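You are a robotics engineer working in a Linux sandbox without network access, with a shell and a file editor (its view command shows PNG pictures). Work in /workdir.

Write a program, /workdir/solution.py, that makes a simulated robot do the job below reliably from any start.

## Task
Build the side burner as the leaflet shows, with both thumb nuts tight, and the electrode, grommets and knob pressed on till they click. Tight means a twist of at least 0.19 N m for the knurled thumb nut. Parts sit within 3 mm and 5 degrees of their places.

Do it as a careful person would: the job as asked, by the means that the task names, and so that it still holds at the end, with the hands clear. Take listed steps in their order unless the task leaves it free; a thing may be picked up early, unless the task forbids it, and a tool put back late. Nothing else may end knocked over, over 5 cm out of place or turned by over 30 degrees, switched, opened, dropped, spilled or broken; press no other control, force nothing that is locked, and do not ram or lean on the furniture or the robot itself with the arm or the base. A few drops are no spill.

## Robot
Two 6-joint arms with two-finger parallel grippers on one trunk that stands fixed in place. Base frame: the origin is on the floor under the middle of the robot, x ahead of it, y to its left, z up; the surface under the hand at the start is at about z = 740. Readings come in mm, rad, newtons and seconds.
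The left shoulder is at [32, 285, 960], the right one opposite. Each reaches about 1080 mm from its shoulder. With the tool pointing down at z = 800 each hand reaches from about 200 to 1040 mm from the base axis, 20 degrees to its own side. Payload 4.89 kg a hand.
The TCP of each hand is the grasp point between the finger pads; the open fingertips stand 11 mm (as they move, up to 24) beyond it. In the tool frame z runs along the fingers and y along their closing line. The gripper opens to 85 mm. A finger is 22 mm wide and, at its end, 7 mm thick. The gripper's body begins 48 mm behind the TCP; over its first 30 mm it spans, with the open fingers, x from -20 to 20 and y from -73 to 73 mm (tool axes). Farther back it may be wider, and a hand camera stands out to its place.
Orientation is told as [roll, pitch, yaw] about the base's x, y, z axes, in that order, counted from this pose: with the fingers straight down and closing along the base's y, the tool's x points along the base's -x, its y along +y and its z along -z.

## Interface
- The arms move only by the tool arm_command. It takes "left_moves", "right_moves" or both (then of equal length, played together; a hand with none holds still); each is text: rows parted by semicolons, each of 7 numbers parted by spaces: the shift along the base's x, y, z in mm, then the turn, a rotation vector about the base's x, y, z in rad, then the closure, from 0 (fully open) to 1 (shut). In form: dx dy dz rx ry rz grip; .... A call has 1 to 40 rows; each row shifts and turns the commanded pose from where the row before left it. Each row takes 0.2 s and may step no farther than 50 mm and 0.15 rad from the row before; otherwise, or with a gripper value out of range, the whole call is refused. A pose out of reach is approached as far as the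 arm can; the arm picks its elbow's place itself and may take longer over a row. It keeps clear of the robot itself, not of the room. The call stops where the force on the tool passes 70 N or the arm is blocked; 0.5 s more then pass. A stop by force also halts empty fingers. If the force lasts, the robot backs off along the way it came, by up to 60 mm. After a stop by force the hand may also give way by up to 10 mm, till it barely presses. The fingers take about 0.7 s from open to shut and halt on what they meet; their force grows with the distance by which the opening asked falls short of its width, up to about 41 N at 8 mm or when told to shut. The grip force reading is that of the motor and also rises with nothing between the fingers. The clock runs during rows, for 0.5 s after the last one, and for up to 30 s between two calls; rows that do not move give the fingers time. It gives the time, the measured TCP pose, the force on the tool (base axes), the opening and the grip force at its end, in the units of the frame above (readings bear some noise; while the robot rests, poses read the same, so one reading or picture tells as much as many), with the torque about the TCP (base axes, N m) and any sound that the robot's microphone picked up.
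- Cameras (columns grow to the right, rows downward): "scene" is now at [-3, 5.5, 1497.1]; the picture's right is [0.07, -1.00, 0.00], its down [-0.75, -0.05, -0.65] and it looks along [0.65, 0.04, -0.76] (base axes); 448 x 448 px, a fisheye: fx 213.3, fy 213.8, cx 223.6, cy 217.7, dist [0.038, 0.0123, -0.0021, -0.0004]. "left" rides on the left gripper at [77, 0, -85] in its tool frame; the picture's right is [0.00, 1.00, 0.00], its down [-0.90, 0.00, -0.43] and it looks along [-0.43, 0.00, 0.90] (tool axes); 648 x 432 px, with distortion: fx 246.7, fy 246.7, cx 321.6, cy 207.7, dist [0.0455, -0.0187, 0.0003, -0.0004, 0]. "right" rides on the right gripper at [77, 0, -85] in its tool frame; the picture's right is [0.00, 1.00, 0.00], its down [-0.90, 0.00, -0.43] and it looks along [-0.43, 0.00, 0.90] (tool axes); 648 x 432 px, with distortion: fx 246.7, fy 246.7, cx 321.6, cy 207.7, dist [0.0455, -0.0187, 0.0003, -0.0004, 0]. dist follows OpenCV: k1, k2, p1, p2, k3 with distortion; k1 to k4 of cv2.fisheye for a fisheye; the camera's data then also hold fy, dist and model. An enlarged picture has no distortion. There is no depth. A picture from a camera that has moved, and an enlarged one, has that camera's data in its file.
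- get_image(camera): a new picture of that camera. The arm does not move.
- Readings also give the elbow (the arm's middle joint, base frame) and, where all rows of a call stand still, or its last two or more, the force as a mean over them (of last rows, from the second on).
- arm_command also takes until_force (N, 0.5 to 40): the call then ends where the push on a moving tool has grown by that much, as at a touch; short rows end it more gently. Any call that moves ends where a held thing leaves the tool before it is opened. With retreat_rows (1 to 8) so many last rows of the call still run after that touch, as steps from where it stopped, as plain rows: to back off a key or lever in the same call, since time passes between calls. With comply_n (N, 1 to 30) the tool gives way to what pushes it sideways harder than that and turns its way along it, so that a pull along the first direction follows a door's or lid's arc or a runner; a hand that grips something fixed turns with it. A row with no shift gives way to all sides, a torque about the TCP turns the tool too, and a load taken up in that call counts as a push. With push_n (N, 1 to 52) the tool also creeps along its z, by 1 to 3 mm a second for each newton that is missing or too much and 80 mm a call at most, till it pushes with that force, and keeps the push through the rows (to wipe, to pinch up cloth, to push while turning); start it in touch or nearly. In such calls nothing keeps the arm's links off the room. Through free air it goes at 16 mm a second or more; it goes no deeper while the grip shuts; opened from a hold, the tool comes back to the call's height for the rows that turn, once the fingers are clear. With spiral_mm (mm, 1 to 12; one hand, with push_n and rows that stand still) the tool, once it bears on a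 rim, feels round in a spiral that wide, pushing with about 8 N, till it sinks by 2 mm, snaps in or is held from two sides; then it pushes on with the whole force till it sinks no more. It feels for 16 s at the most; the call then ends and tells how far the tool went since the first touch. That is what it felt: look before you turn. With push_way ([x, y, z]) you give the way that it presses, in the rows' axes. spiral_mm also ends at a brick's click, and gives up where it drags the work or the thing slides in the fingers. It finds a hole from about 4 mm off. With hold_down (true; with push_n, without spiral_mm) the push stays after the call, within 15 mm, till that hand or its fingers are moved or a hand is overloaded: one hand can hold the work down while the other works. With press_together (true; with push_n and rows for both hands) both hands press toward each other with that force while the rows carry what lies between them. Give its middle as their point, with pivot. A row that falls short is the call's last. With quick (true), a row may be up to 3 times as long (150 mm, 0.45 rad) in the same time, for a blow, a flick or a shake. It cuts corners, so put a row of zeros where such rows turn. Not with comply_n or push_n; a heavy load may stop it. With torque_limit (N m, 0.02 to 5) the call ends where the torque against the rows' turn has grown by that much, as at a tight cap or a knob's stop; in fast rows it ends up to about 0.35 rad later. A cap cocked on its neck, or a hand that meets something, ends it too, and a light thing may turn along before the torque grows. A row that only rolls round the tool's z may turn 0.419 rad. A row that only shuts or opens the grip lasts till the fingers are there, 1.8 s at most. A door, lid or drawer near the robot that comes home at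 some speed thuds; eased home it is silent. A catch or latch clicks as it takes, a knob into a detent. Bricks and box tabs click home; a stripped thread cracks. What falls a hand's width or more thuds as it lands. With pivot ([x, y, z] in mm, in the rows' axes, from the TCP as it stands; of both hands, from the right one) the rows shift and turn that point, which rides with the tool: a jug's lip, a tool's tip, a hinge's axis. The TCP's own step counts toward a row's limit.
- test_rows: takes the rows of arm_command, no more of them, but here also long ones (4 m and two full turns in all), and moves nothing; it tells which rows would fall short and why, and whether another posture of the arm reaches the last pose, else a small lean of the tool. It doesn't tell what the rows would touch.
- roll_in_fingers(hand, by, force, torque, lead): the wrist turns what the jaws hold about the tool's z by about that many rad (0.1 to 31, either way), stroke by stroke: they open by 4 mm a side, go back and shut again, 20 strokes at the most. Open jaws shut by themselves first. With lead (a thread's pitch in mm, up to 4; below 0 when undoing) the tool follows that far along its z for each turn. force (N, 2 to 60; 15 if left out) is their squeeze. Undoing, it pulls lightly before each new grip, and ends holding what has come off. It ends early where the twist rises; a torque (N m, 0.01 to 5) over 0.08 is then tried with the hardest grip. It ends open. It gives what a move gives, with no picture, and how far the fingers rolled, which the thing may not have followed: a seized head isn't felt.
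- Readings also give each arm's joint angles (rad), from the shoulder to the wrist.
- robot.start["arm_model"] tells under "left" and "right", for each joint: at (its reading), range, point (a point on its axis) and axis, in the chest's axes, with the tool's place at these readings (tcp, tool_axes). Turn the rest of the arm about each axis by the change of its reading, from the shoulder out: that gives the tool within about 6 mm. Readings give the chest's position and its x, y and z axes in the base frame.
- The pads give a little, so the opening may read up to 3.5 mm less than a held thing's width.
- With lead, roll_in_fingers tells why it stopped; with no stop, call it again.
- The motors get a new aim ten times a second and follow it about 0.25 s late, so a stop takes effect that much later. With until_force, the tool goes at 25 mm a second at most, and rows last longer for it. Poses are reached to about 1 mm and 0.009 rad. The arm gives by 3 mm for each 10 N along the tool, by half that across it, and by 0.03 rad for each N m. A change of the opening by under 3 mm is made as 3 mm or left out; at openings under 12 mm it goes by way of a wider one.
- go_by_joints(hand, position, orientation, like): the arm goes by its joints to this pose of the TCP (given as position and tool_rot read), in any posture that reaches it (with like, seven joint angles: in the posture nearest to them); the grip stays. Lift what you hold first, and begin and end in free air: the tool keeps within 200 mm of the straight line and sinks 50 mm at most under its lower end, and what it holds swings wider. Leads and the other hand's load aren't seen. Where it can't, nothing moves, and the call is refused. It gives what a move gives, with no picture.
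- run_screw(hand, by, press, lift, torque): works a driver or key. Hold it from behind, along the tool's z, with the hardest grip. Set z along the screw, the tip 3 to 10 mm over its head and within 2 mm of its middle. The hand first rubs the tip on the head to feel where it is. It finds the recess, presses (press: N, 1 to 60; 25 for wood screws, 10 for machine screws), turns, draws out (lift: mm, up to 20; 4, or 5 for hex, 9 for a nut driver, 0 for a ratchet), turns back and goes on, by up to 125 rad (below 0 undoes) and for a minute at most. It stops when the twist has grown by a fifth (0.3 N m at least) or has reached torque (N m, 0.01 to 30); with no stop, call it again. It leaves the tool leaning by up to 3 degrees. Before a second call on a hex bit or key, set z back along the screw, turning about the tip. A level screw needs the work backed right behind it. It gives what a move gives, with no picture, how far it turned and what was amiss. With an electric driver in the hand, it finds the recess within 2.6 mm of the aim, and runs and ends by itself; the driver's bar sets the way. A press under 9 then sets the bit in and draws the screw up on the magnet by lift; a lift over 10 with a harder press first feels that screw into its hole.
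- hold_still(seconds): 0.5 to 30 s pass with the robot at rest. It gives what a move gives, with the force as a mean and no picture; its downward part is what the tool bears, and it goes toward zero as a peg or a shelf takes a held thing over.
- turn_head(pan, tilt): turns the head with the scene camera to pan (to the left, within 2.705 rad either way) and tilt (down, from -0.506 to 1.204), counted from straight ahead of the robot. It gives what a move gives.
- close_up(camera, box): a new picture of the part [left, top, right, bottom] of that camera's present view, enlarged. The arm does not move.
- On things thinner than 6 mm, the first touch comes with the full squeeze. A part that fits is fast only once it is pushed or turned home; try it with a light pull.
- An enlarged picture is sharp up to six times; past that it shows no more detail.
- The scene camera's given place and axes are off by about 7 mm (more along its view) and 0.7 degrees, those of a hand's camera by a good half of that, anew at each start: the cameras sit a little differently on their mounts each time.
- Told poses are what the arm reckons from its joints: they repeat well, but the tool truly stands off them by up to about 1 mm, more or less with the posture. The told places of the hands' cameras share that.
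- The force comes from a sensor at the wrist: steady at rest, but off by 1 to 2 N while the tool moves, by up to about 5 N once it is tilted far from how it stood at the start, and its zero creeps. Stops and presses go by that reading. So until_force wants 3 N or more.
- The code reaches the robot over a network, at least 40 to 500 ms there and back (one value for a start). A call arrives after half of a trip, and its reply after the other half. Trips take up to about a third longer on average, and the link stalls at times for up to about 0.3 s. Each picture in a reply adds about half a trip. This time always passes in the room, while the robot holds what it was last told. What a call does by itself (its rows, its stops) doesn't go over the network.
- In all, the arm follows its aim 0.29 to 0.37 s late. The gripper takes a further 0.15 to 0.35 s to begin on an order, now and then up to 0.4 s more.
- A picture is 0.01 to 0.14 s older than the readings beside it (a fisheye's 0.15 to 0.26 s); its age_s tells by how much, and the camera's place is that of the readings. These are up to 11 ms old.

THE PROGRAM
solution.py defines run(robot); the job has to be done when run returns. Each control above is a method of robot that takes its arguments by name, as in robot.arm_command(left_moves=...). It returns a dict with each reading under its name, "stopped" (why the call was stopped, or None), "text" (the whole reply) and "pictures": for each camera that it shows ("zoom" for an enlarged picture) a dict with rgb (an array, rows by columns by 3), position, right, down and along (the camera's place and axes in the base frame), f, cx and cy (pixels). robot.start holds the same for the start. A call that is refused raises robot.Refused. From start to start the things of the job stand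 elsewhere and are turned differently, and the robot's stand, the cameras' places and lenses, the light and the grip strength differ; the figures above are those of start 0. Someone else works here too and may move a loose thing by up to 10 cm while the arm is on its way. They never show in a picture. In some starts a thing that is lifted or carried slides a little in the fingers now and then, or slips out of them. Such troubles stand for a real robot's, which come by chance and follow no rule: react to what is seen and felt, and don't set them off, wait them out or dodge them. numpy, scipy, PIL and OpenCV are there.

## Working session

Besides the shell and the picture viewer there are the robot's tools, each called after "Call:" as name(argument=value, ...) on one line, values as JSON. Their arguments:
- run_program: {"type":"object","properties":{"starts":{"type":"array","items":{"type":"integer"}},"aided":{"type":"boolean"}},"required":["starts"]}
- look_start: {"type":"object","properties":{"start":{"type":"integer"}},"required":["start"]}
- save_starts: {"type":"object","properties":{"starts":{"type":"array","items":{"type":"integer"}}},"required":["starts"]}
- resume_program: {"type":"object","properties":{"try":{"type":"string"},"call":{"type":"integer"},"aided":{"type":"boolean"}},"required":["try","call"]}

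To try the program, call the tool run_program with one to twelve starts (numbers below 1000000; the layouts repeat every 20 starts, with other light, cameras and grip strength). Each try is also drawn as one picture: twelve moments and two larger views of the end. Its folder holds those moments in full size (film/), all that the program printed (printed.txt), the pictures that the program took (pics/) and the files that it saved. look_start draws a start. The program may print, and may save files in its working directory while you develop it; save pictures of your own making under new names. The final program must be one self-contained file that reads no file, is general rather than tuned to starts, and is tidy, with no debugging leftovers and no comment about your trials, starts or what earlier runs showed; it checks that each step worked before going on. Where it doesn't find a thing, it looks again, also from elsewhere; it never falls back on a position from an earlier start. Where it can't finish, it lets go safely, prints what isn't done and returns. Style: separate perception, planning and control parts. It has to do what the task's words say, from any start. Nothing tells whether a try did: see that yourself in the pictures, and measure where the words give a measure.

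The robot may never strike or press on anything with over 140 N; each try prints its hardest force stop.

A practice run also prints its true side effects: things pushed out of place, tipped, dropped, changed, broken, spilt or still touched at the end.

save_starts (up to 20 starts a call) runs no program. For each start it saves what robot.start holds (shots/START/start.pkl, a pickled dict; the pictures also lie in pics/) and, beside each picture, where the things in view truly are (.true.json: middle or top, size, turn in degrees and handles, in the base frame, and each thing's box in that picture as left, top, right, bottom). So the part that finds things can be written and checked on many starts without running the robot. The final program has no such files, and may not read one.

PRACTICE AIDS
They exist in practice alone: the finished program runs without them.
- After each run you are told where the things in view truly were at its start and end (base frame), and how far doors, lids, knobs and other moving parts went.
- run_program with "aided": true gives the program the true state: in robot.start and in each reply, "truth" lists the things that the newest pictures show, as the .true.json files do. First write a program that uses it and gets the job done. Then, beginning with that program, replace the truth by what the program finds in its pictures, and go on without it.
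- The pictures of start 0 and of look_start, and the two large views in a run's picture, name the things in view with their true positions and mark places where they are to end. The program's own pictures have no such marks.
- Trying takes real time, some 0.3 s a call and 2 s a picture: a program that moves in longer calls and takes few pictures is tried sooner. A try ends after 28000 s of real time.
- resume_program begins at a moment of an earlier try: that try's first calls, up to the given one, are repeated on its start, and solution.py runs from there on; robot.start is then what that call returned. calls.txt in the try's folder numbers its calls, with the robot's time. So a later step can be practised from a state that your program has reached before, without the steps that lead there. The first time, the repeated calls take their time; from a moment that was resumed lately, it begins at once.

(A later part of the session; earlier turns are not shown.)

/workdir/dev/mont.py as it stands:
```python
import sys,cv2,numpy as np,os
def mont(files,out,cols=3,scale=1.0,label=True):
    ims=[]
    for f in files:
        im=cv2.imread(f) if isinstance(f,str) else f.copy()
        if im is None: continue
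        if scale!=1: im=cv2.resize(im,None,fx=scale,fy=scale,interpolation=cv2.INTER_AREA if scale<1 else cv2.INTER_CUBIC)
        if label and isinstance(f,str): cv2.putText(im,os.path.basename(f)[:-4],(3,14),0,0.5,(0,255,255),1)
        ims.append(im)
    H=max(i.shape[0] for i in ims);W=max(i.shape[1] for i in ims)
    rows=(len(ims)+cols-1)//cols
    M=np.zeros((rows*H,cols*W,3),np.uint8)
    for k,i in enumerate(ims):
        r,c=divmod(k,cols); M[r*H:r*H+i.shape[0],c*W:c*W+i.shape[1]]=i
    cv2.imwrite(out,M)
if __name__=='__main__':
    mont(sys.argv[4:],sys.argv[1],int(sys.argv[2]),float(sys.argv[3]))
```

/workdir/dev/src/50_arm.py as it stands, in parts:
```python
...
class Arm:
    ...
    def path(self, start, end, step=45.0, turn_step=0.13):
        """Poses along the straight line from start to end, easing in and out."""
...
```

View /workdir/pics/end.png

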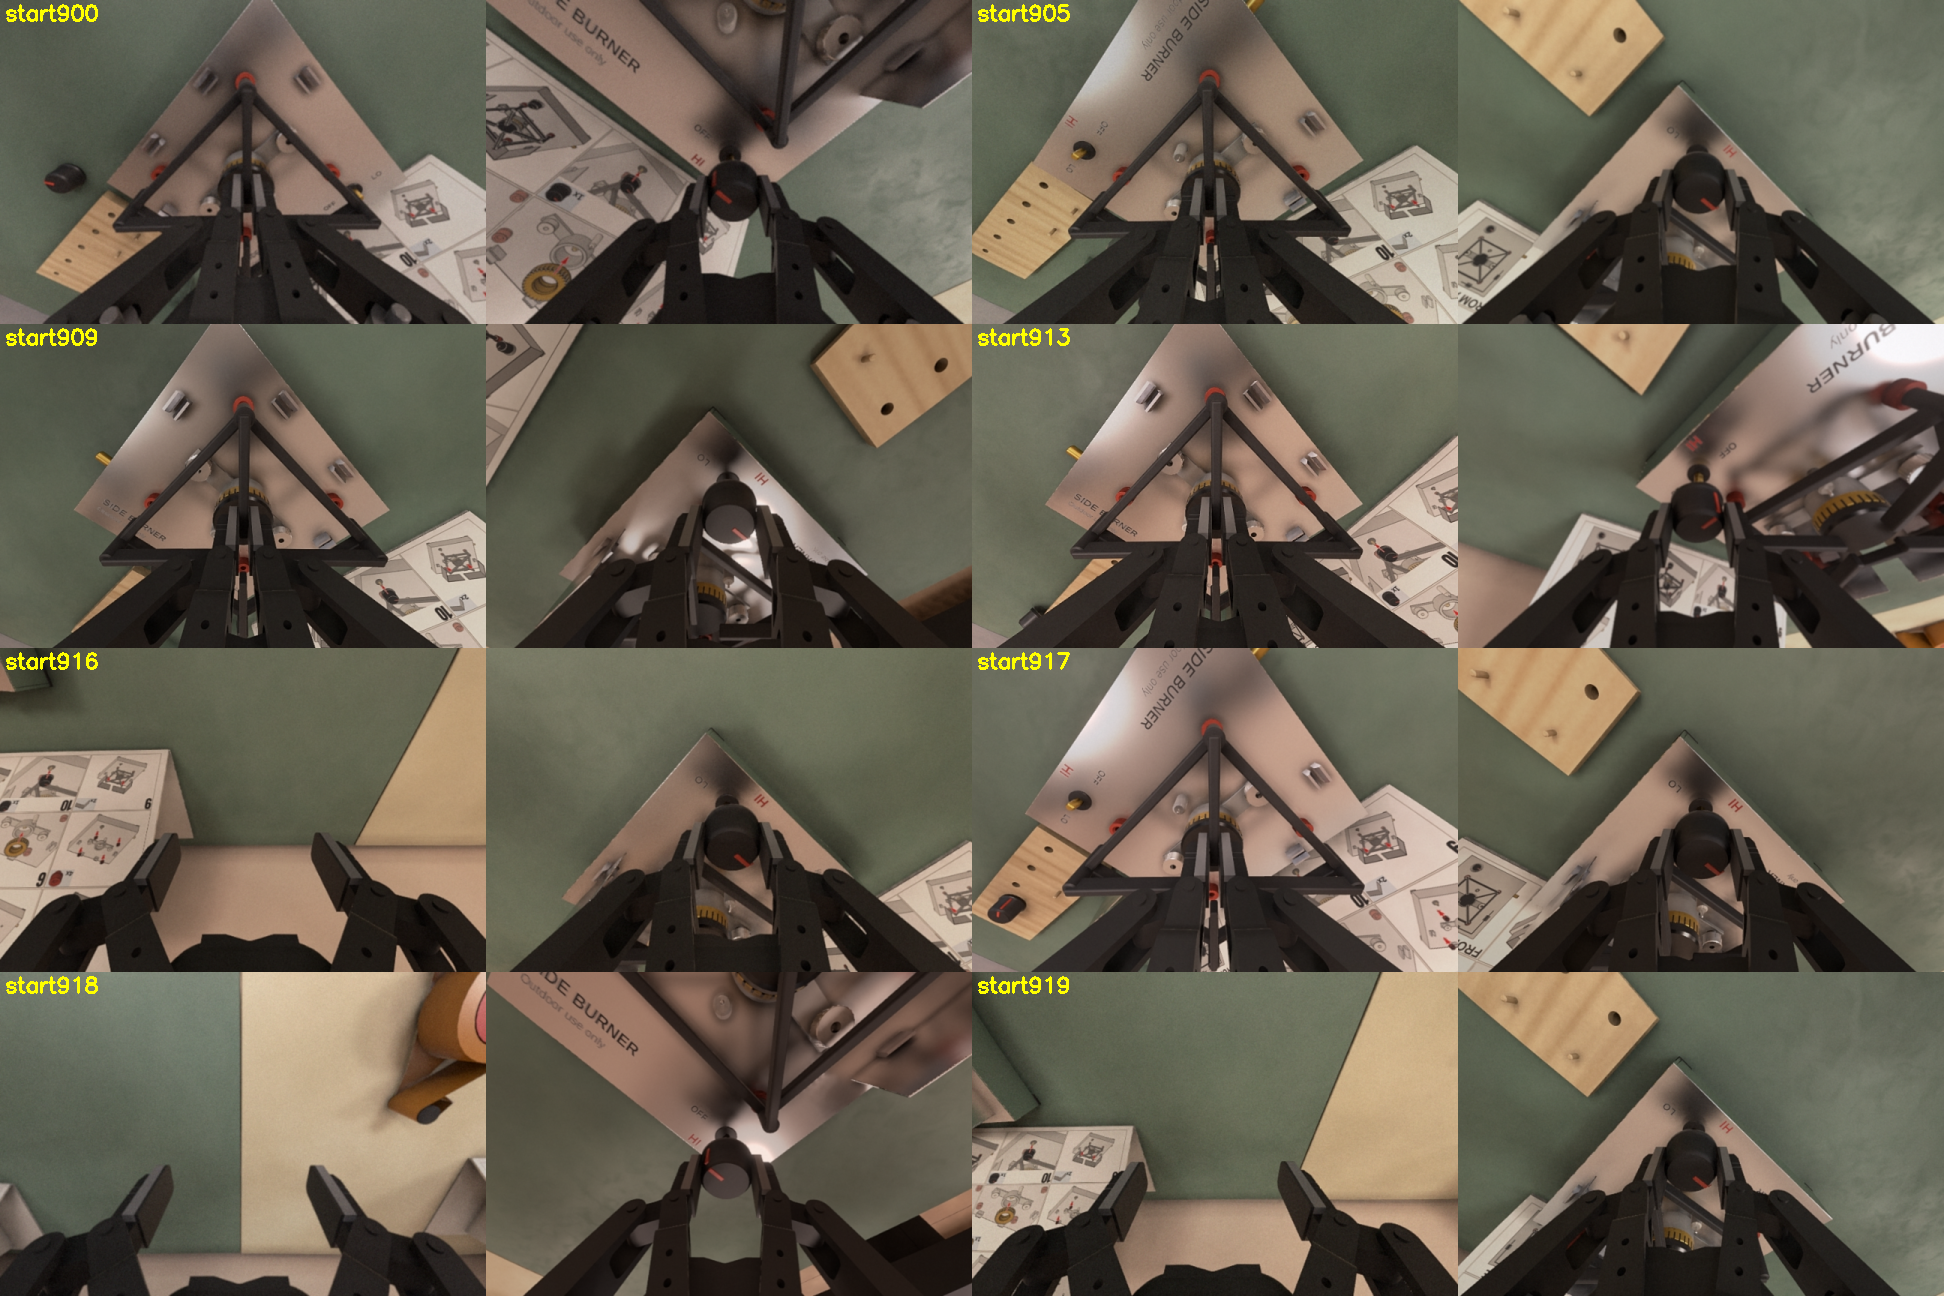

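```bash
cd /workdir/dev; cat > m2.py <<'EOF'
import sys,glob,cv2,numpy as np,os
def num(f): return int(os.path.basename(f).split('_')[0])
d=glob.glob(f'/workdir/runs/*{sys.argv[1]}')[-1]; a,b=map(int,sys.argv[2:4]); pat=sys.argv[4] if len(sys.argv)>4 else ''
fs=[f for f in sorted(glob.glob(d+'/pics/*.png'),key=num) if a<=num(f)<=b and (not pat or any(p in os.path.basename(f) for p in pat.split(',')))]
ims=[]
for f in fs:
    im=cv2.resize(cv2.imread(f),(324,216),interpolation=cv2.INTER_AREA); cv2.putText(im,os.path.basename(f)[:-4],(3,15),0,0.5,(0,255,255),1); ims.append(im)
ims+=[ims[0]*0]*(-len(ims)%6)
cv2.imwrite('/workdir/pics/m.png',np.vstack([np.hstack(ims[k:k+6]) for k in range(0,len(ims),6)])); print(len(fs))
EOF
ls ../runs/034_start918/pics/*.png | sed 's/.*\///;s/.png//' | tail -60 | tr '\n' ' '; python m2.py 034_start918 478 600
```

```text
439_left 441_left 443_left 445_left 447_left 450_left 452_left 454_left 457_zoom 459_zoom 461_zoom 463_zoom 466_zoom 471_zoom 472_right 473_zoom 477_zoom 479_zoom 481_zoom 483_zoom 488_zoom 489_right 490_zoom 499_zoom 500_right 501_zoom 509_zoom 510_right 511_zoom 519_zoom 525_right 527_right 529_right 531_right 533_right 535_right 537_right 539_right 542_left 544_left 546_left 548_left 550_left 552_left 554_left 556_left 560_zoom 562_zoom 564_zoom 569_zoom 570_right 571_zoom 575_zoom 577_zoom 579_zoom 581_zoom 586_zoom 587_right 588_zoom 598_zoom 43
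```

View /workdir/pics/m.png

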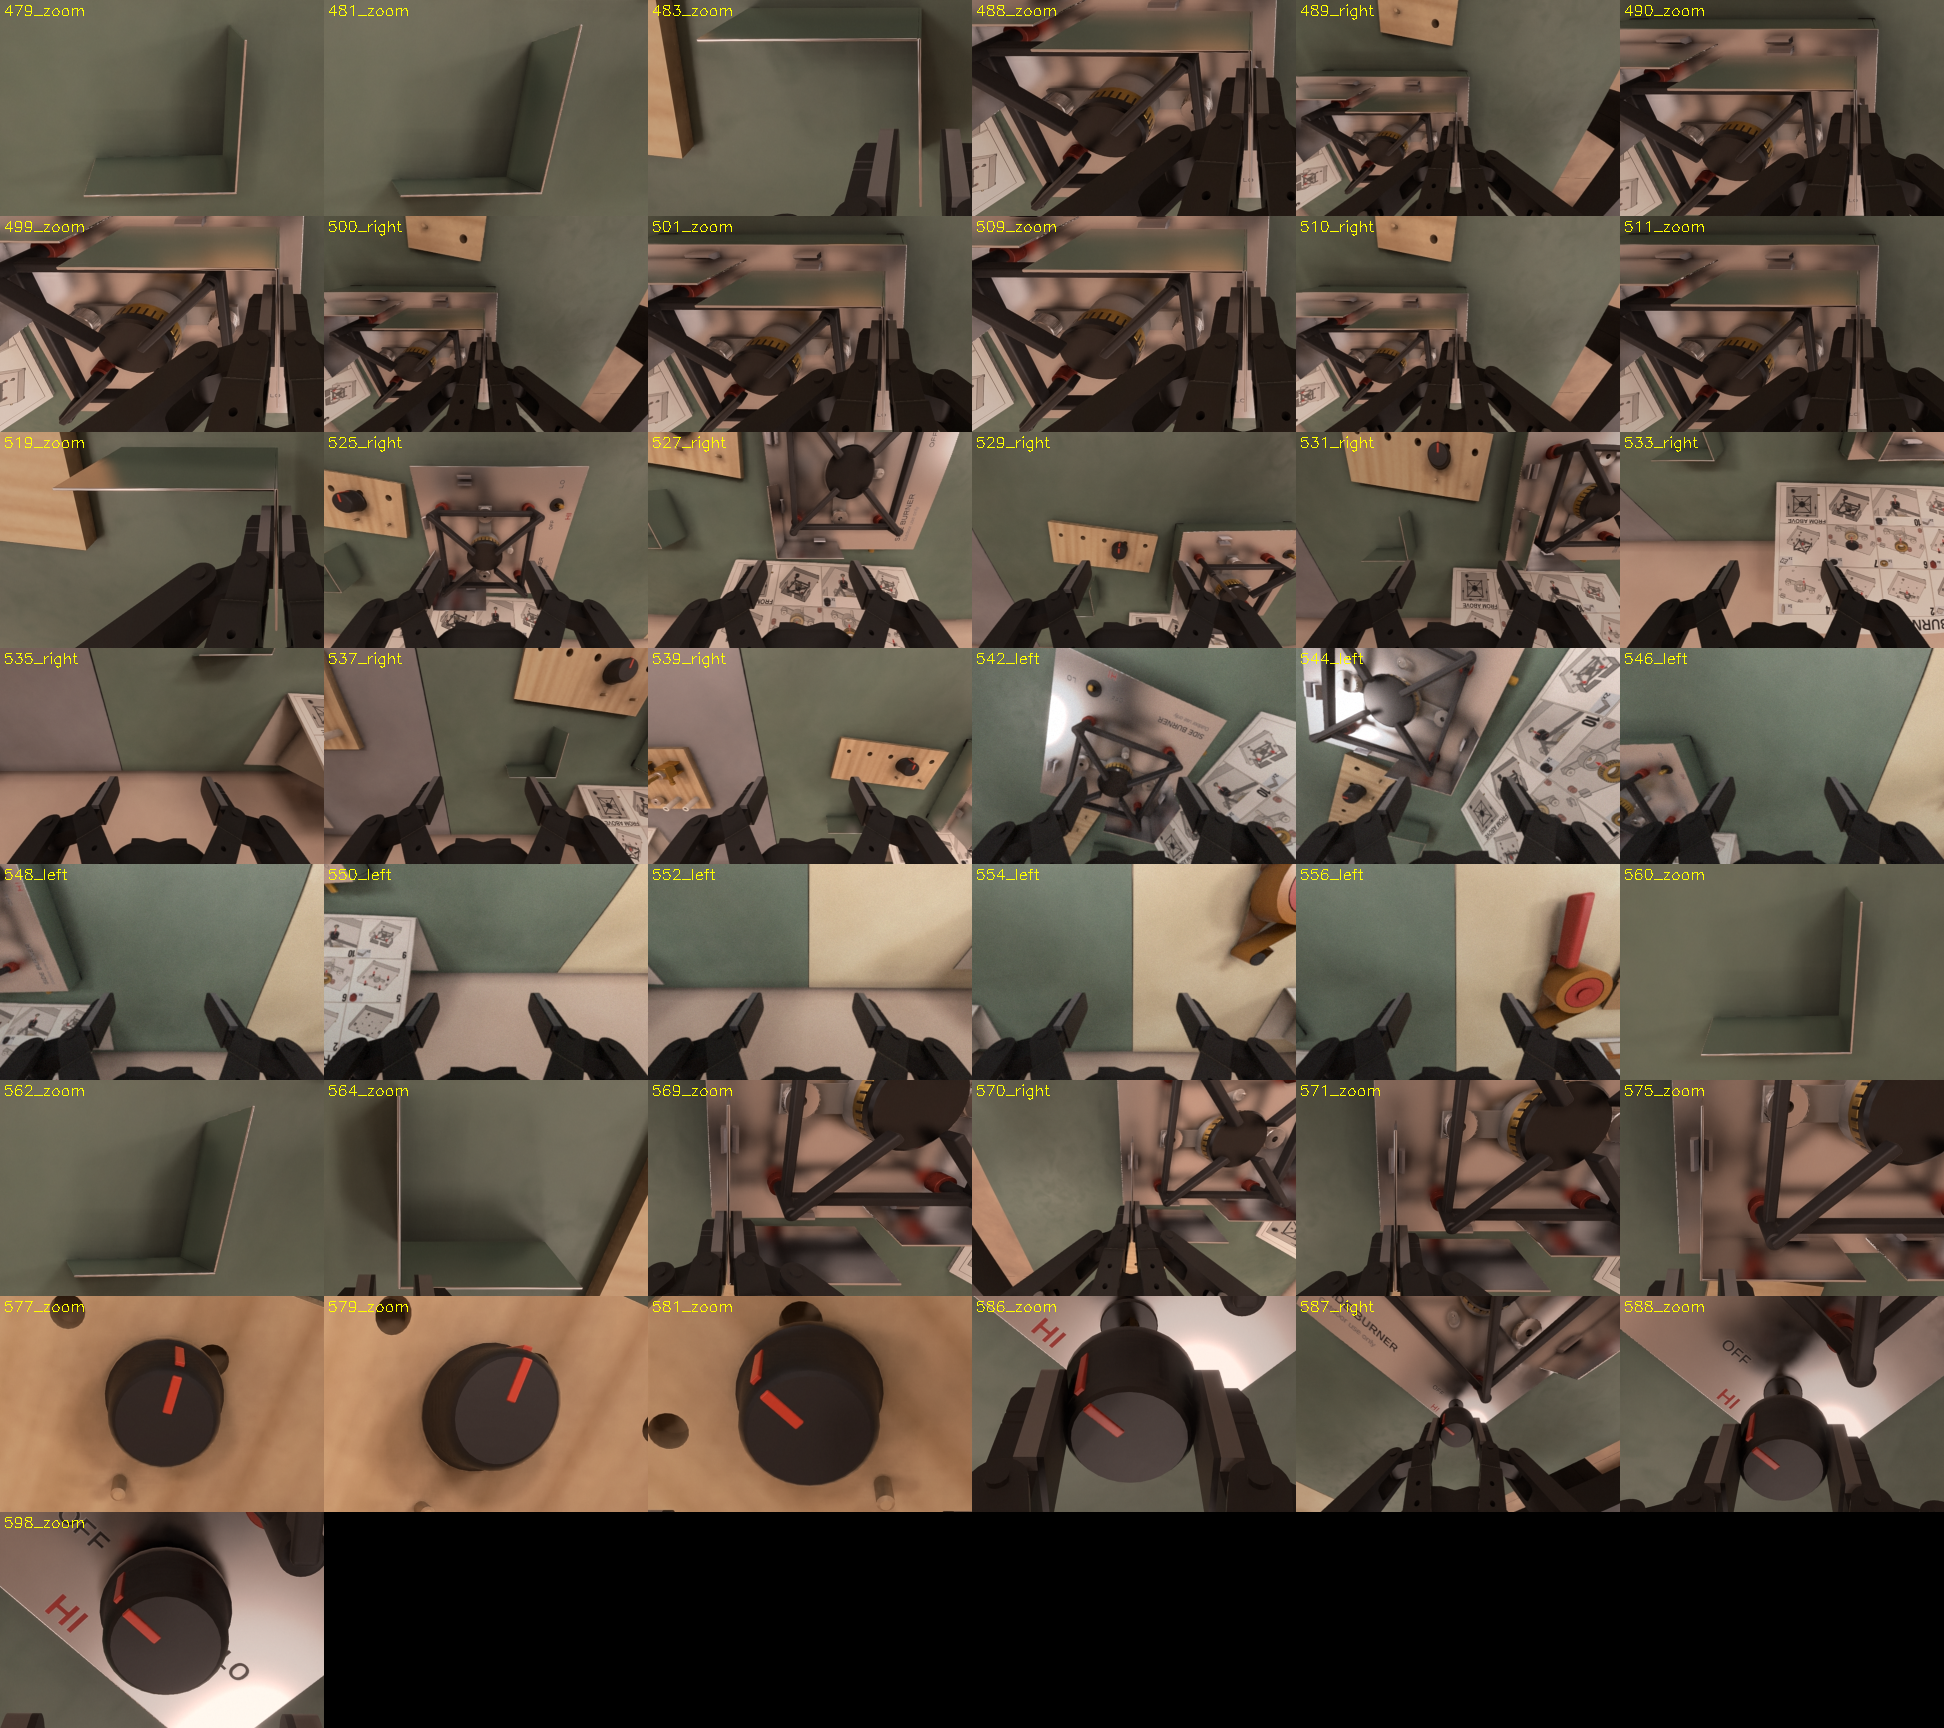

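```bash
cd /workdir/dev; cat > endpics.py <<'EOF'
import sys,glob,cv2,json,numpy as np,os
from S import *
# the last wide pictures taken with open fingers or with the support, that look at the pan's middle
def num(f): return int(os.path.basename(f).split('_')[0])
rows=[]
for d in sorted(glob.glob(f'/workdir/runs/{sys.argv[1]}_*')):
    if sys.argv[2:] and not any(a in d for a in sys.argv[2:]): continue
    wide=sorted(glob.glob(d+'/pics/*_left.png')+glob.glob(d+'/pics/*_right.png'),key=num)
    best=[]
    for f in wide[len(wide)//2:]:
        im=cv2.imread(f); b,g,r=cv2.split(im.astype(int)); red=((r>1.9*g)&(r>1.9*b)&(r>70)).astype(np.uint8)
        n,_,st,_=cv2.connectedComponentsWithStats(cv2.dilate(red,np.ones((9,9)))); brass=((r>1.8*b)&(g>1.45*b)&(r>90)).sum()
        best.append((min(4,(st[1:,4]>260).sum())+num(f)/60*(brass>60),f))
    ims=[]
    for _,f in sorted(best)[-3:]:
        im=cv2.imread(f); cv2.putText(im,d[-8:]+' '+os.path.basename(f),(5,20),0,0.7,(0,255,255),2); ims.append(im)
    rows.append(np.hstack(ims))
cv2.imwrite('/workdir/pics/end.png',np.vstack(rows))
EOF
python endpics.py 034 916 919
```

```text
(no output)
```

View /workdir/pics/end.png

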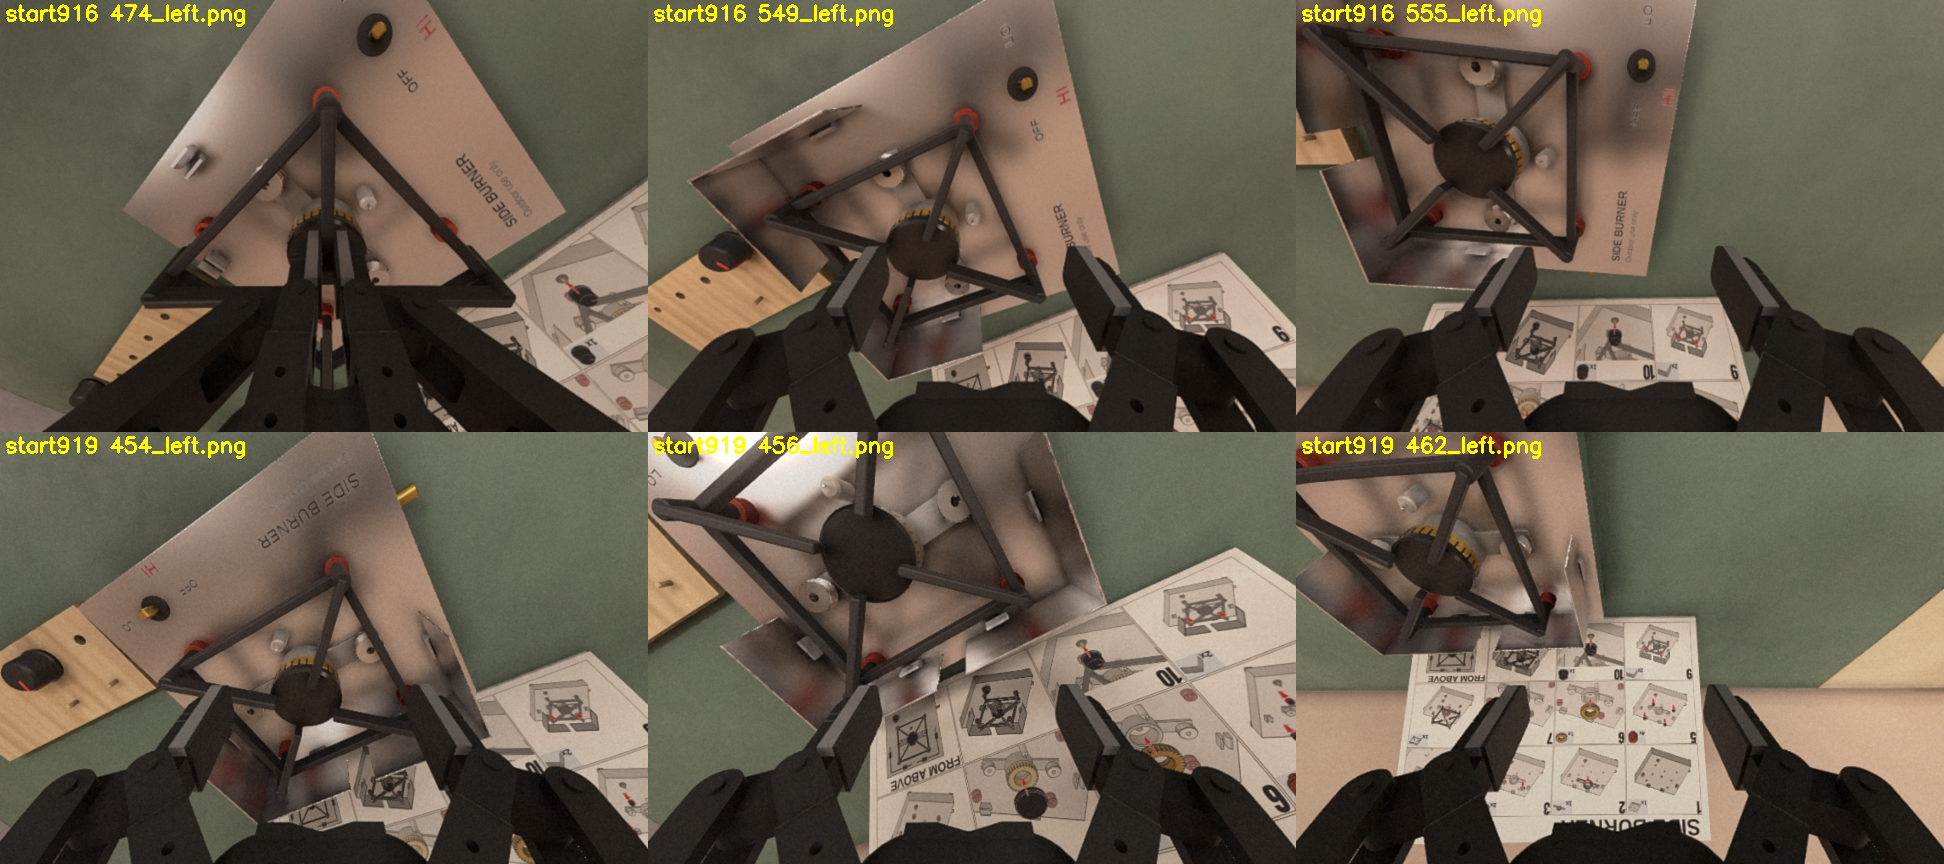

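Call:
run_program(starts=[1021,1022,1023,1024,1026,1027,1028,1030,1031])

```text
start 1021: the program ran to its end; ended at 1528 s after 542 calls; force stops 0; side effects: none; picture: runs/035_start1021/film.png
truly, at the start (base frame, mm): side burner pan middle [650.0, -52.0, 773.0], turned -96.0 degrees; burner base middle [413.0, 105.0, 751.0], turned -111.0 degrees; brass flame ring middle [421.0, 361.0, 749.0], turned 129.0 degrees; burner cap middle [641.0, 345.0, 747.0], turned -100.0 degrees; pan support middle [646.0, 209.0, 767.0], turned -99.0 degrees; wind guard middle [702.0, -305.0, 767.0], turned -90.0 degrees; wind guard middle [700.0, -435.0, 767.0], turned -90.0 degrees; red grommet middle [365.0, -376.0, 749.0], turned -168.0 degrees; red grommet middle [602.0, -535.0, 749.0], turned -30.0 degrees; red grommet middle [464.0, -74.0, 749.0], turned -173.0 degrees; red grommet middle [455.0, -480.0, 749.0], turned 161.0 degrees; white electrode middle [626.0, -250.0, 746.0], turned -59.0 degrees; small black knob middle [453.0, -267.0, 753.0], turned -5.0 degrees; knurled thumb nut middle [787.0, -395.0, 747.0], turned 131.0 degrees; knurled thumb nut middle [454.0, -192.0, 747.0], turned -72.0 degrees; small parts board middle [559.0, -361.0, 753.0], turned -90.0 degrees
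truly, at the end (base frame, mm): side burner pan middle [650.0, -52.0, 773.0], turned -96.0 degrees; burner base middle [668.0, -64.0, 801.0], turned -96.0 degrees; brass flame ring middle [669.0, -64.0, 815.0], turned 108.0 degrees; burner cap middle [668.0, -64.0, 825.0], turned -136.0 degrees; pan support middle [670.0, -64.0, 822.0], turned -96.0 degrees; wind guard middle [710.0, -131.0, 817.0], turned 174.0 degrees; wind guard middle [723.0, -7.0, 817.0], turned -96.0 degrees; red grommet middle [592.0, -126.0, 793.0], turned -148.0 degrees; red grommet middle [731.0, -141.0, 793.0], turned 46.0 degrees; red grommet middle [607.0, 13.0, 793.0], turned 32.0 degrees; red grommet middle [746.0, -2.0, 793.0], turned 166.0 degrees; white electrode middle [625.0, -59.0, 801.0], turned 111.0 degrees; small black knob middle [545.0, -126.0, 806.0], turned -96.0 degrees; knurled thumb nut middle [675.0, -2.0, 801.0], turned 144.0 degrees; knurled thumb nut middle [662.0, -126.0, 801.0], turned -90.0 degrees; small parts board middle [555.0, -376.0, 753.0], turned -92.0 degrees
Trying anew, as the fingers didn't get the grommet.
Trying anew, as the grommet isn't where it was seen.
Trying anew, as the grommet doesn't go in.
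The burner is built.

start 1022: the program ran to its end; ended at 1246 s after 377 calls; force stops 0; side effects: none; picture: runs/035_start1022/film.png
truly, at the start (base frame, mm): side burner pan middle [696.0, 101.0, 773.0], turned -92.0 degrees; burner base middle [495.0, 291.0, 751.0], turned 82.0 degrees; brass flame ring middle [474.0, 152.0, 749.0], turned 27.0 degrees; burner cap middle [417.0, 473.0, 747.0], turned -31.0 degrees; pan support middle [747.0, 391.0, 767.0], turned -109.0 degrees; wind guard middle [762.0, -149.0, 767.0], turned 80.0 degrees; wind guard middle [841.0, -375.0, 767.0], turned -76.0 degrees; red grommet middle [476.0, -132.0, 749.0], turned -108.0 degrees; red grommet middle [473.0, 8.0, 749.0], turned 49.0 degrees; red grommet middle [513.0, -79.0, 749.0], turned 99.0 degrees; white electrode middle [866.0, -264.0, 746.0], turned 152.0 degrees; small black knob middle [524.0, -333.0, 753.0], turned -66.0 degrees; knurled thumb nut middle [513.0, 66.0, 747.0], turned -12.0 degrees; knurled thumb nut middle [599.0, -372.0, 747.0], turned -128.0 degrees; small parts board middle [609.0, -211.0, 753.0], turned -90.0 degrees; gas valve middle [616.0, -714.0, 793.0], turned -94.0 degrees
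truly, at the end (base frame, mm): side burner pan middle [696.0, 101.0, 773.0], turned -92.0 degrees; burner base middle [716.0, 91.0, 801.0], turned 89.0 degrees; brass flame ring middle [717.0, 90.0, 815.0], turned 25.0 degrees; burner cap middle [717.0, 91.0, 825.0], turned -78.0 degrees; pan support middle [716.0, 91.0, 821.0], turned 178.0 degrees; wind guard middle [762.0, 27.0, 817.0], turned 178.0 degrees; wind guard middle [765.0, 152.0, 817.0], turned -91.0 degrees; red grommet middle [788.0, 159.0, 793.0], turned -67.0 degrees; red grommet middle [648.0, 163.0, 793.0], turned 81.0 degrees; red grommet middle [784.0, 19.0, 793.0], turned -158.0 degrees; red grommet middle [644.0, 23.0, 793.0], turned 111.0 degrees; white electrode middle [672.0, 92.0, 801.0], turned 155.0 degrees; small black knob middle [597.0, 20.0, 806.0], turned -92.0 degrees; knurled thumb nut middle [714.0, 29.0, 801.0], turned -40.0 degrees; knurled thumb nut middle [718.0, 153.0, 801.0], turned -155.0 degrees; gas valve middle [616.0, -714.0, 793.0], turned -94.0 degrees
The burner is built.

start 1023: the program ran to its end; ended at 1152 s after 338 calls; force stops 0; side effects: none; picture: runs/035_start1023/film.png
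truly, at the start (base frame, mm): side burner pan middle [656.0, 95.0, 773.0], turned -104.0 degrees; burner base middle [616.0, 382.0, 751.0], turned -81.0 degrees; brass flame ring middle [507.0, 394.0, 749.0], turned 49.0 degrees; burner cap middle [529.0, 533.0, 747.0], turned 77.0 degrees; pan support middle [815.0, 457.0, 767.0], turned -67.0 degrees; wind guard middle [791.0, -147.0, 767.0], turned -87.0 degrees; wind guard middle [910.0, -337.0, 767.0], turned -33.0 degrees; red grommet middle [542.0, -384.0, 749.0], turned 38.0 degrees; red grommet middle [589.0, -400.0, 749.0], turned -138.0 degrees; red grommet middle [758.0, -298.0, 749.0], turned -170.0 degrees; red grommet middle [714.0, -399.0, 749.0], turned 112.0 degrees; white electrode middle [749.0, -248.0, 746.0], turned 117.0 degrees; small black knob middle [564.0, -265.0, 753.0], turned -46.0 degrees; knurled thumb nut middle [924.0, -159.0, 747.0], turned -3.0 degrees; knurled thumb nut middle [798.0, -319.0, 747.0], turned 171.0 degrees; small parts board middle [659.0, -211.0, 753.0], turned -90.0 degrees
truly, at the end (base frame, mm): side burner pan middle [656.0, 95.0, 773.0], turned -104.0 degrees; burner base middle [673.0, 81.0, 801.0], turned -104.0 degrees; brass flame ring middle [674.0, 81.0, 815.0], turned 19.0 degrees; burner cap middle [673.0, 81.0, 825.0], turned 32.0 degrees; pan support middle [674.0, 81.0, 822.0], turned -104.0 degrees; wind guard middle [704.0, 9.0, 817.0], turned 166.0 degrees; wind guard middle [734.0, 131.0, 817.0], turned -104.0 degrees; red grommet middle [589.0, 30.0, 793.0], turned 67.0 degrees; red grommet middle [622.0, 166.0, 793.0], turned -94.0 degrees; red grommet middle [725.0, -3.0, 793.0], turned -163.0 degrees; red grommet middle [758.0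, 133.0, 793.0], turned 99.0 degrees; white electrode middle [631.0, 92.0, 801.0], turned 175.0 degrees; small black knob middle [542.0, 36.0, 806.0], turned -104.0 degrees; knurled thumb nut middle [659.0, 21.0, 801.0], turned -32.0 degrees; knurled thumb nut middle [688.0, 141.0, 801.0], turned 175.0 degrees; gas valve middle [666.0, -714.0, 793.0], turned -94.0 degrees
The burner is built.

start 1024: the program ran to its end; ended at 1361 s after 403 calls; force stops 0; side effects: none; picture: runs/035_start1024/film.png
truly, at the start (base frame, mm): side burner pan middle [728.0, 28.0, 773.0], turned -91.0 degrees; burner base middle [494.0, 339.0, 751.0], turned 59.0 degrees; brass flame ring middle [692.0, 513.0, 749.0], turned -89.0 degrees; burner cap middle [879.0, 441.0, 747.0], turned 115.0 degrees; pan support middle [685.0, 289.0, 767.0], turned -93.0 degrees; wind guard middle [789.0, -198.0, 767.0], turned -172.0 degrees; wind guard middle [820.0, -354.0, 767.0], turned -179.0 degrees; red grommet middle [518.0, -267.0, 749.0], turned 146.0 degrees; red grommet middle [500.0, 45.0, 749.0], turned -113.0 degrees; red grommet middle [992.0, -270.0, 749.0], turned 150.0 degrees; red grommet middle [936.0, -283.0, 749.0], turned -87.0 degrees; white electrode middle [729.0, -312.0, 746.0], turned -114.0 degrees; small black knob middle [620.0, -373.0, 767.0], turned 149.0 degrees; knurled thumb nut middle [900.0, -222.0, 747.0], turned 108.0 degrees; knurled thumb nut middle [537.0, -10.0, 747.0], turned -145.0 degrees; small parts board middle [637.0, -257.0, 753.0], turned -92.0 degrees
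truly, at the end (base frame, mm): side burner pan middle [728.0, 28.0, 773.0], turned -91.0 degrees; burner base middle [748.0, 18.0, 801.0], turned 89.0 degrees; brass flame ring middle [748.0, 18.0, 815.0], turned -136.0 degrees; burner cap middle [748.0, 18.0, 825.0], turned 84.0 degrees; pan support middle [748.0, 18.0, 821.0], turned -91.0 degrees; wind guard middle [795.0, -46.0, 817.0], turned 179.0 degrees; wind guard middle [797.0, 79.0, 817.0], turned -91.0 degrees; red grommet middle [677.0, -51.0, 793.0], turned 156.0 degrees; red grommet middle [680.0, 89.0, 793.0], turned -100.0 degrees; red grommet middle [820.0, 86.0, 793.0], turned 118.0 degrees; red grommet middle [817.0, -53.0, 793.0], turned -82.0 degrees; white electrode middle [704.0, 19.0, 801.0], turned -14.0 degrees; small black knob middle [630.0, -55.0, 806.0], turned -90.0 degrees; knurled thumb nut middle [750.0, 80.0, 801.0], turned 111.0 degrees; knurled thumb nut middle [747.0, -44.0, 801.0], turned -176.0 degrees; gas valve middle [666.0, -764.0, 793.0], turned -94.0 degrees
Trying anew, as the fingers didn't get the electrode.
Trying anew, as the electrode isn't where it was seen.
The burner is built.

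start 1026: the program ran to its end; ended at 1033 s after 336 calls; force stops 0; side effects: none; picture: runs/035_start1026/film.png
truly, at the start (base frame, mm): side burner pan middle [645.0, -51.0, 773.0], turned 86.0 degrees; burner base middle [410.0, 161.0, 751.0], turned 7.0 degrees; brass flame ring middle [571.0, 337.0, 749.0], turned 100.0 degrees; burner cap middle [636.0, 450.0, 747.0], turned -85.0 degrees; pan support middle [681.0, 209.0, 767.0], turned -90.0 degrees; wind guard middle [731.0, -286.0, 767.0], turned -10.0 degrees; wind guard middle [717.0, -418.0, 767.0], turned -85.0 degrees; red grommet middle [635.0, -417.0, 749.0], turned 164.0 degrees; red grommet middle [691.0, -535.0, 749.0], turned -113.0 degrees; red grommet middle [832.0, -463.0, 749.0], turned -130.0 degrees; red grommet middle [469.0, -118.0, 749.0], turned -51.0 degrees; white electrode middle [378.0, -335.0, 746.0], turned -97.0 degrees; small black knob middle [436.0, -353.0, 753.0], turned -140.0 degrees; knurled thumb nut middle [443.0, -410.0, 747.0], turned -3.0 degrees; knurled thumb nut middle [444.0, -186.0, 747.0], turned -167.0 degrees; small parts board middle [559.0, -361.0, 753.0], turned -90.0 degrees
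truly, at the end (base frame, mm): side burner pan middle [644.0, -51.0, 773.0], turned 86.0 degrees; burner base middle [625.0, -40.0, 801.0], turned 86.0 degrees; brass flame ring middle [625.0, -40.0, 815.0], turned 80.0 degrees; burner cap middle [625.0, -40.0, 825.0], turned -120.0 degrees; pan support middle [626.0, -39.0, 822.0], turned -94.0 degrees; wind guard middle [573.0, -99.0, 817.0], turned 86.0 degrees; wind guard middle [582.0, 26.0, 817.0], turned -4.0 degrees; red grommet middle [690.0, -114.0, 793.0], turned -176.0 degrees; red grommet middle [560.0, 35.0, 793.0], turned -60.0 degrees; red grommet middle [700.0, 25.0, 793.0], turned -89.0 degrees; red grommet middle [550.0, -104.0, 793.0], turned -71.0 degrees; white electrode middle [669.0, -43.0, 801.0], turned -36.0 degrees; small black knob middle [747.0, 27.0, 806.0], turned 87.0 degrees; knurled thumb nut middle [629.0, 22.0, 801.0], turned 12.0 degrees; knurled thumb nut middle [621.0, -102.0, 801.0], turned 174.0 degrees; small parts board middle [559.0, -361.0, 753.0], turned -90.0 degrees
The burner is built.

start 1027: the program ran to its end; ended at 1178 s after 391 calls; force stops 0; side effects: none; picture: runs/035_start1027/film.png
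truly, at the start (base frame, mm): side burner pan middle [636.0, 61.0, 773.0], turned -93.0 degrees; burner base middle [388.0, 283.0, 751.0], turned -20.0 degrees; brass flame ring middle [550.0, 334.0, 749.0], turned -12.0 degrees; burner cap middle [567.0, 458.0, 747.0], turned 172.0 degrees; pan support middle [687.0, 312.0, 767.0], turned 10.0 degrees; wind guard middle [701.0, -174.0, 767.0], turned -88.0 degrees; wind guard middle [700.0, -355.0, 767.0], turned -90.0 degrees; red grommet middle [369.0, -215.0, 749.0], turned 105.0 degrees; red grommet middle [412.0, -262.0, 749.0], turned 12.0 degrees; red grommet middle [369.0, -286.0, 749.0], turned -57.0 degrees; white electrode middle [559.0, -444.0, 746.0], turned 158.0 degrees; small black knob middle [794.0, -343.0, 753.0], turned 111.0 degrees; knurled thumb nut middle [786.0, -229.0, 747.0], turned 77.0 degrees; knurled thumb nut middle [479.0, -168.0, 747.0], turned -119.0 degrees; small parts board middle [559.0, -261.0, 753.0], turned -90.0 degrees; gas valve middle [566.0, -764.0, 793.0], turned -94.0 degrees
truly, at the end (base frame, mm): side burner pan middle [636.0, 61.0, 773.0], turned -93.0 degrees; burner base middle [657.0, 51.0, 801.0], turned -93.0 degrees; brass flame ring middle [656.0, 50.0, 815.0], turned -29.0 degrees; burner cap middle [656.0, 51.0, 825.0], turned 136.0 degrees; pan support middle [656.0, 51.0, 822.0], turned -3.0 degrees; wind guard middle [701.0, -14.0, 817.0], turned 177.0 degrees; wind guard middle [707.0, 112.0, 817.0], turned -93.0 degrees; red grommet middle [583.0, -16.0, 793.0], turned 110.0 degrees; red grommet middle [722.0, -23.0, 793.0], turned 5.0 degrees; red grommet middle [729.0, 117.0, 793.0], turned -71.0 degrees; red grommet middle [590.0,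 124.0, 793.0], turned -38.0 degrees; white electrode middle [612.0, 53.0, 801.0], turned -160.0 degrees; small black knob middle [535.0, -18.0, 806.0], turned -93.0 degrees; knurled thumb nut middle [659.0, 113.0, 801.0], turned -39.0 degrees; knurled thumb nut middle [653.0, -11.0, 801.0], turned -119.0 degrees; gas valve middle [566.0, -764.0, 793.0], turned -94.0 degrees
Trying anew, as the right hand was stopped (stopped in row 5 (right hand): the held thing left the tool; the commanded pose is now the measured one).
The burner is built.

start 1028: the program ran to its end; ended at 1088 s after 350 calls; force stops 0; side effects: none; picture: runs/035_start1028/film.png
truly, at the start (base frame, mm): side burner pan middle [696.0, 98.0, 773.0], turned -90.0 degrees; burner base middle [476.0, 146.0, 751.0], turned -114.0 degrees; brass flame ring middle [517.0, 534.0, 749.0], turned -109.0 degrees; burner cap middle [588.0, 387.0, 747.0], turned -14.0 degrees; pan support middle [739.0, 380.0, 767.0], turned -104.0 degrees; wind guard middle [762.0, -142.0, 767.0], turned -93.0 degrees; wind guard middle [944.0, -335.0, 767.0], turned -3.0 degrees; red grommet middle [700.0, -323.0, 749.0], turned 75.0 degrees; red grommet middle [535.0, -40.0, 749.0], turned -26.0 degrees; red grommet middle [847.0, -325.0, 749.0], turned -149.0 degrees; red grommet middle [523.0, -305.0, 749.0], turned -63.0 degrees; white electrode middle [797.0, -219.0, 746.0], turned 180.0 degrees; small black knob middle [515.0, -214.0, 753.0], turned 157.0 degrees; knurled thumb nut middle [560.0, -358.0, 747.0], turned 2.0 degrees; knurled thumb nut middle [737.0, -256.0, 747.0], turned 130.0 degrees; small parts board middle [609.0, -211.0, 753.0], turned -90.0 degrees
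truly, at the end (base frame, mm): side burner pan middle [696.0, 98.0, 773.0], turned -90.0 degrees; burner base middle [716.0, 88.0, 801.0], turned -90.0 degrees; brass flame ring middle [716.0, 88.0, 815.0], turned -154.0 degrees; burner cap middle [716.0, 88.0, 825.0], turned -44.0 degrees; pan support middle [716.0, 88.0, 821.0], turned 180.0 degrees; wind guard middle [763.0, 26.0, 817.0], turned 180.0 degrees; wind guard middle [764.0, 151.0, 817.0], turned -90.0 degrees; red grommet middle [786.0, 158.0, 793.0], turned 156.0 degrees; red grommet middle [646.0, 18.0, 793.0], turned -8.0 degrees; red grommet middle [786.0, 18.0, 793.0], turned -127.0 degrees; red grommet middle [646.0, 158.0, 793.0], turned -23.0 degrees; white electrode middle [672.0, 88.0, 801.0], turned 152.0 degrees; small black knob middle [599.0, 13.0, 806.0], turned -90.0 degrees; knurled thumb nut middle [716.0, 150.0, 801.0], turned -58.0 degrees; knurled thumb nut middle [716.0, 26.0, 801.0], turned 128.0 degrees; gas valve middle [616.0, -714.0, 793.0], turned -94.0 degrees
The burner is built.

start 1030: the program ran to its end; ended at 1389 s after 411 calls; force stops 0; side effects: none; picture: runs/035_start1030/film.png
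truly, at the start (base frame, mm): side burner pan middle [780.0, 42.0, 773.0], turned -89.0 degrees; burner base middle [522.0, 263.0, 751.0], turned 54.0 degrees; brass flame ring middle [536.0, 419.0, 749.0], turned 123.0 degrees; burner cap middle [745.0, 455.0, 747.0], turned 45.0 degrees; pan support middle [909.0, 389.0, 767.0], turned -95.0 degrees; wind guard middle [834.0, -181.0, 767.0], turned -87.0 degrees; wind guard middle [979.0, -394.0, 767.0], turned -56.0 degrees; red grommet middle [643.0, -200.0, 749.0], turned -78.0 degrees; red grommet middle [521.0, -71.0, 749.0], turned -78.0 degrees; red grommet middle [591.0, -147.0, 749.0], turned -126.0 degrees; red grommet middle [574.0, -353.0, 749.0], turned -37.0 degrees; white electrode middle [545.0, -262.0, 746.0], turned 86.0 degrees; small black knob middle [584.0, -76.0, 753.0], turned -163.0 degrees; knurled thumb nut middle [929.0, -170.0, 747.0], turned 178.0 degrees; knurled thumb nut middle [593.0, -250.0, 747.0], turned -118.0 degrees; small parts board middle [709.0, -261.0, 753.0], turned -90.0 degrees
truly, at the end (base frame, mm): side burner pan middle [780.0, 42.0, 773.0], turned -89.0 degrees; burner base middle [801.0, 32.0, 801.0], turned 91.0 degrees; brass flame ring middle [801.0, 32.0, 815.0], turned 94.0 degrees; burner cap middle [800.0, 33.0, 825.0], turned 16.0 degrees; pan support middle [801.0, 33.0, 821.0], turned -179.0 degrees; wind guard middle [850.0, -30.0, 817.0], turned -179.0 degrees; wind guard middle [847.0, 96.0, 817.0], turned -89.0 degrees; red grommet middle [872.0, -36.0, 793.0], turned 158.0 degrees; red grommet middle [730.0, 102.0, 793.0], turned -52.0 degrees; red grommet middle [732.0, -38.0, 793.0], turned -127.0 degrees; red grommet middle [870.0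, 104.0, 793.0], turned -47.0 degrees; white electrode middle [757.0, 32.0, 801.0], turned -167.0 degrees; small black knob middle [685.0, -44.0, 806.0], turned -89.0 degrees; knurled thumb nut middle [801.0, -29.0, 801.0], turned 180.0 degrees; knurled thumb nut middle [800.0, 95.0, 801.0], turned -170.0 degrees; gas valve middle [716.0, -764.0, 793.0], turned -94.0 degrees
Trying anew, as the fingers didn't get the thumb nut.
Trying anew, as the thumb nut isn't where it was seen.
The burner is built.

start 1031: the program ran to its end; ended at 1042 s after 340 calls; force stops 0; side effects: none; picture: runs/035_start1031/film.png
truly, at the start (base frame, mm): side burner pan middle [690.0, 38.0, 773.0], turned -91.0 degrees; burner base middle [572.0, 271.0, 751.0], turned -48.0 degrees; brass flame ring middle [566.0, 404.0, 749.0], turned -71.0 degrees; burner cap middle [716.0, 522.0, 747.0], turned 141.0 degrees; pan support middle [747.0, 361.0, 767.0], turned 178.0 degrees; wind guard middle [467.0, 130.0, 767.0], turned 179.0 degrees; wind guard middle [920.0, -314.0, 767.0], turned 1.0 degrees; red grommet middle [478.0, -312.0, 749.0], turned 125.0 degrees; red grommet middle [805.0, -296.0, 749.0], turned 93.0 degrees; red grommet middle [847.0, -223.0, 749.0], turned 139.0 degrees; red grommet middle [482.0, -379.0, 749.0], turned 94.0 degrees; white electrode middle [682.0, -452.0, 746.0], turned 154.0 degrees; small black knob middle [539.0, -274.0, 761.0], turned -178.0 degrees; knurled thumb nut middle [773.0, -338.0, 747.0], turned -27.0 degrees; knurled thumb nut middle [538.0, -139.0, 747.0], turned 28.0 degrees; small parts board middle [609.0, -261.0, 753.0], turned -90.0 degrees
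truly, at the end (base frame, mm): side burner pan middle [691.0, 37.0, 773.0], turned -91.0 degrees; burner base middle [711.0, 28.0, 801.0], turned -91.0 degrees; brass flame ring middle [711.0, 27.0, 815.0], turned -104.0 degrees; burner cap middle [711.0, 28.0, 825.0], turned 95.0 degrees; pan support middle [711.0, 28.0, 821.0], turned 179.0 degrees; wind guard middle [760.0, 90.0, 817.0], turned -91.0 degrees; wind guard middle [757.0, -36.0, 817.0], turned 180.0 degrees; red grommet middle [642.0, 99.0, 793.0], turned 157.0 degrees; red grommet middle [640.0, -41.0, 793.0], turned 97.0 degrees; red grommet middle [780.0, -43.0, 793.0], turned 174.0 degrees; red grommet middle [782.0, 97.0, 793.0], turned 96.0 degrees; white electrode middle [667.0, 28.0, 801.0], turned 174.0 degrees; small black knob middle [592.0, -45.0, 806.0], turned -90.0 degrees; knurled thumb nut middle [712.0, 90.0, 801.0], turned -13.0 degrees; knurled thumb nut middle [710.0, -34.0, 801.0], turned 50.0 degrees; gas valve middle [616.0, -764.0, 793.0], turned -94.0 degrees
The burner is built.
```

```bash
cd /workdir/dev; cat ../runs/035_start1021/printed.txt; ls ../runs/035_start1021/pics/*.png | sed 's/.*\///;s/.png//' | tr '\n' ' '; python m2.py 035_start1021 170 420 zoom
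```

```text
Trying anew, as the fingers didn't get the grommet.
Trying anew, as the grommet isn't where it was seen.
Trying anew, as the grommet doesn't go in.
The burner is built.
000_left 000_right 000_scene 004_left 006_left 009_left 011_left 014_left 016_left 019_left 021_left 024_left 026_left 028_left 031_left 033_left 037_right 040_right 042_right 045_right 047_right 050_right 052_right 055_right 057_right 059_right 062_right 064_right 066_right 070_zoom 073_zoom 076_zoom 082_zoom 083_left 084_zoom 089_zoom 093_zoom 095_zoom 097_zoom 103_zoom 104_right 105_zoom 116_zoom 118_zoom 120_zoom 122_zoom 128_zoom 129_right 130_zoom 140_zoom 142_zoom 144_zoom 147_zoom 152_zoom 159_zoom 161_zoom 164_zoom 166_zoom 168_zoom 174_zoom 175_right 176_zoom 188_zoom 190_zoom 192_zoom 195_zoom 201_zoom 203_zoom 205_zoom 207_zoom 210_right 212_right 214_right 216_right 218_right 220_right 222_right 224_right 227_left 229_left 231_left 233_left 235_left 238_left 240_left 242_left 245_zoom 247_zoom 250_zoom 252_zoom 254_zoom 256_zoom 259_zoom 261_zoom 264_zoom 269_zoom 274_zoom 276_zoom 279_zoom 281_zoom 284_zoom 289_zoom 295_zoom 297_zoom 299_zoom 305_zoom 306_left 307_zoom 316_zoom 319_zoom 321_zoom 323_zoom 328_zoom 329_right 330_zoom 342_zoom 343_right 344_zoom 355_zoom 356_right 357_zoom 368_zoom 374_right 376_right 378_right 380_right 382_right 384_right 386_right 388_right 391_left 393_left 395_left 397_left 399_left 401_left 403_left 405_left 409_zoom 411_zoom 413_zoom 418_zoom 419_right 420_zoom 429_zoom 431_zoom 433_zoom 435_zoom 441_zoom 442_right 443_zoom 452_zoom 454_zoom 456_zoom 458_zoom 463_zoom 464_right 465_zoom 474_zoom 478_zoom 480_zoom 482_zoom 487_zoom 488_left 489_zoom 493_zoom 495_zoom 497_zoom 499_zoom 504_zoom 505_left 506_zoom 510_zoom 512_zoom 514_zoom 517_zoom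 522_zoom 523_left 524_zoom 528_zoom 531_zoom 533_zoom 535_zoom 540_zoom 541_right 542_zoom 546_zoom 548_zoom 551_zoom 553_zoom 558_zoom 559_right 560_zoom 564_zoom 566_zoom 568_zoom 570_zoom 575_zoom 576_right 577_zoom 586_zoom 47
```

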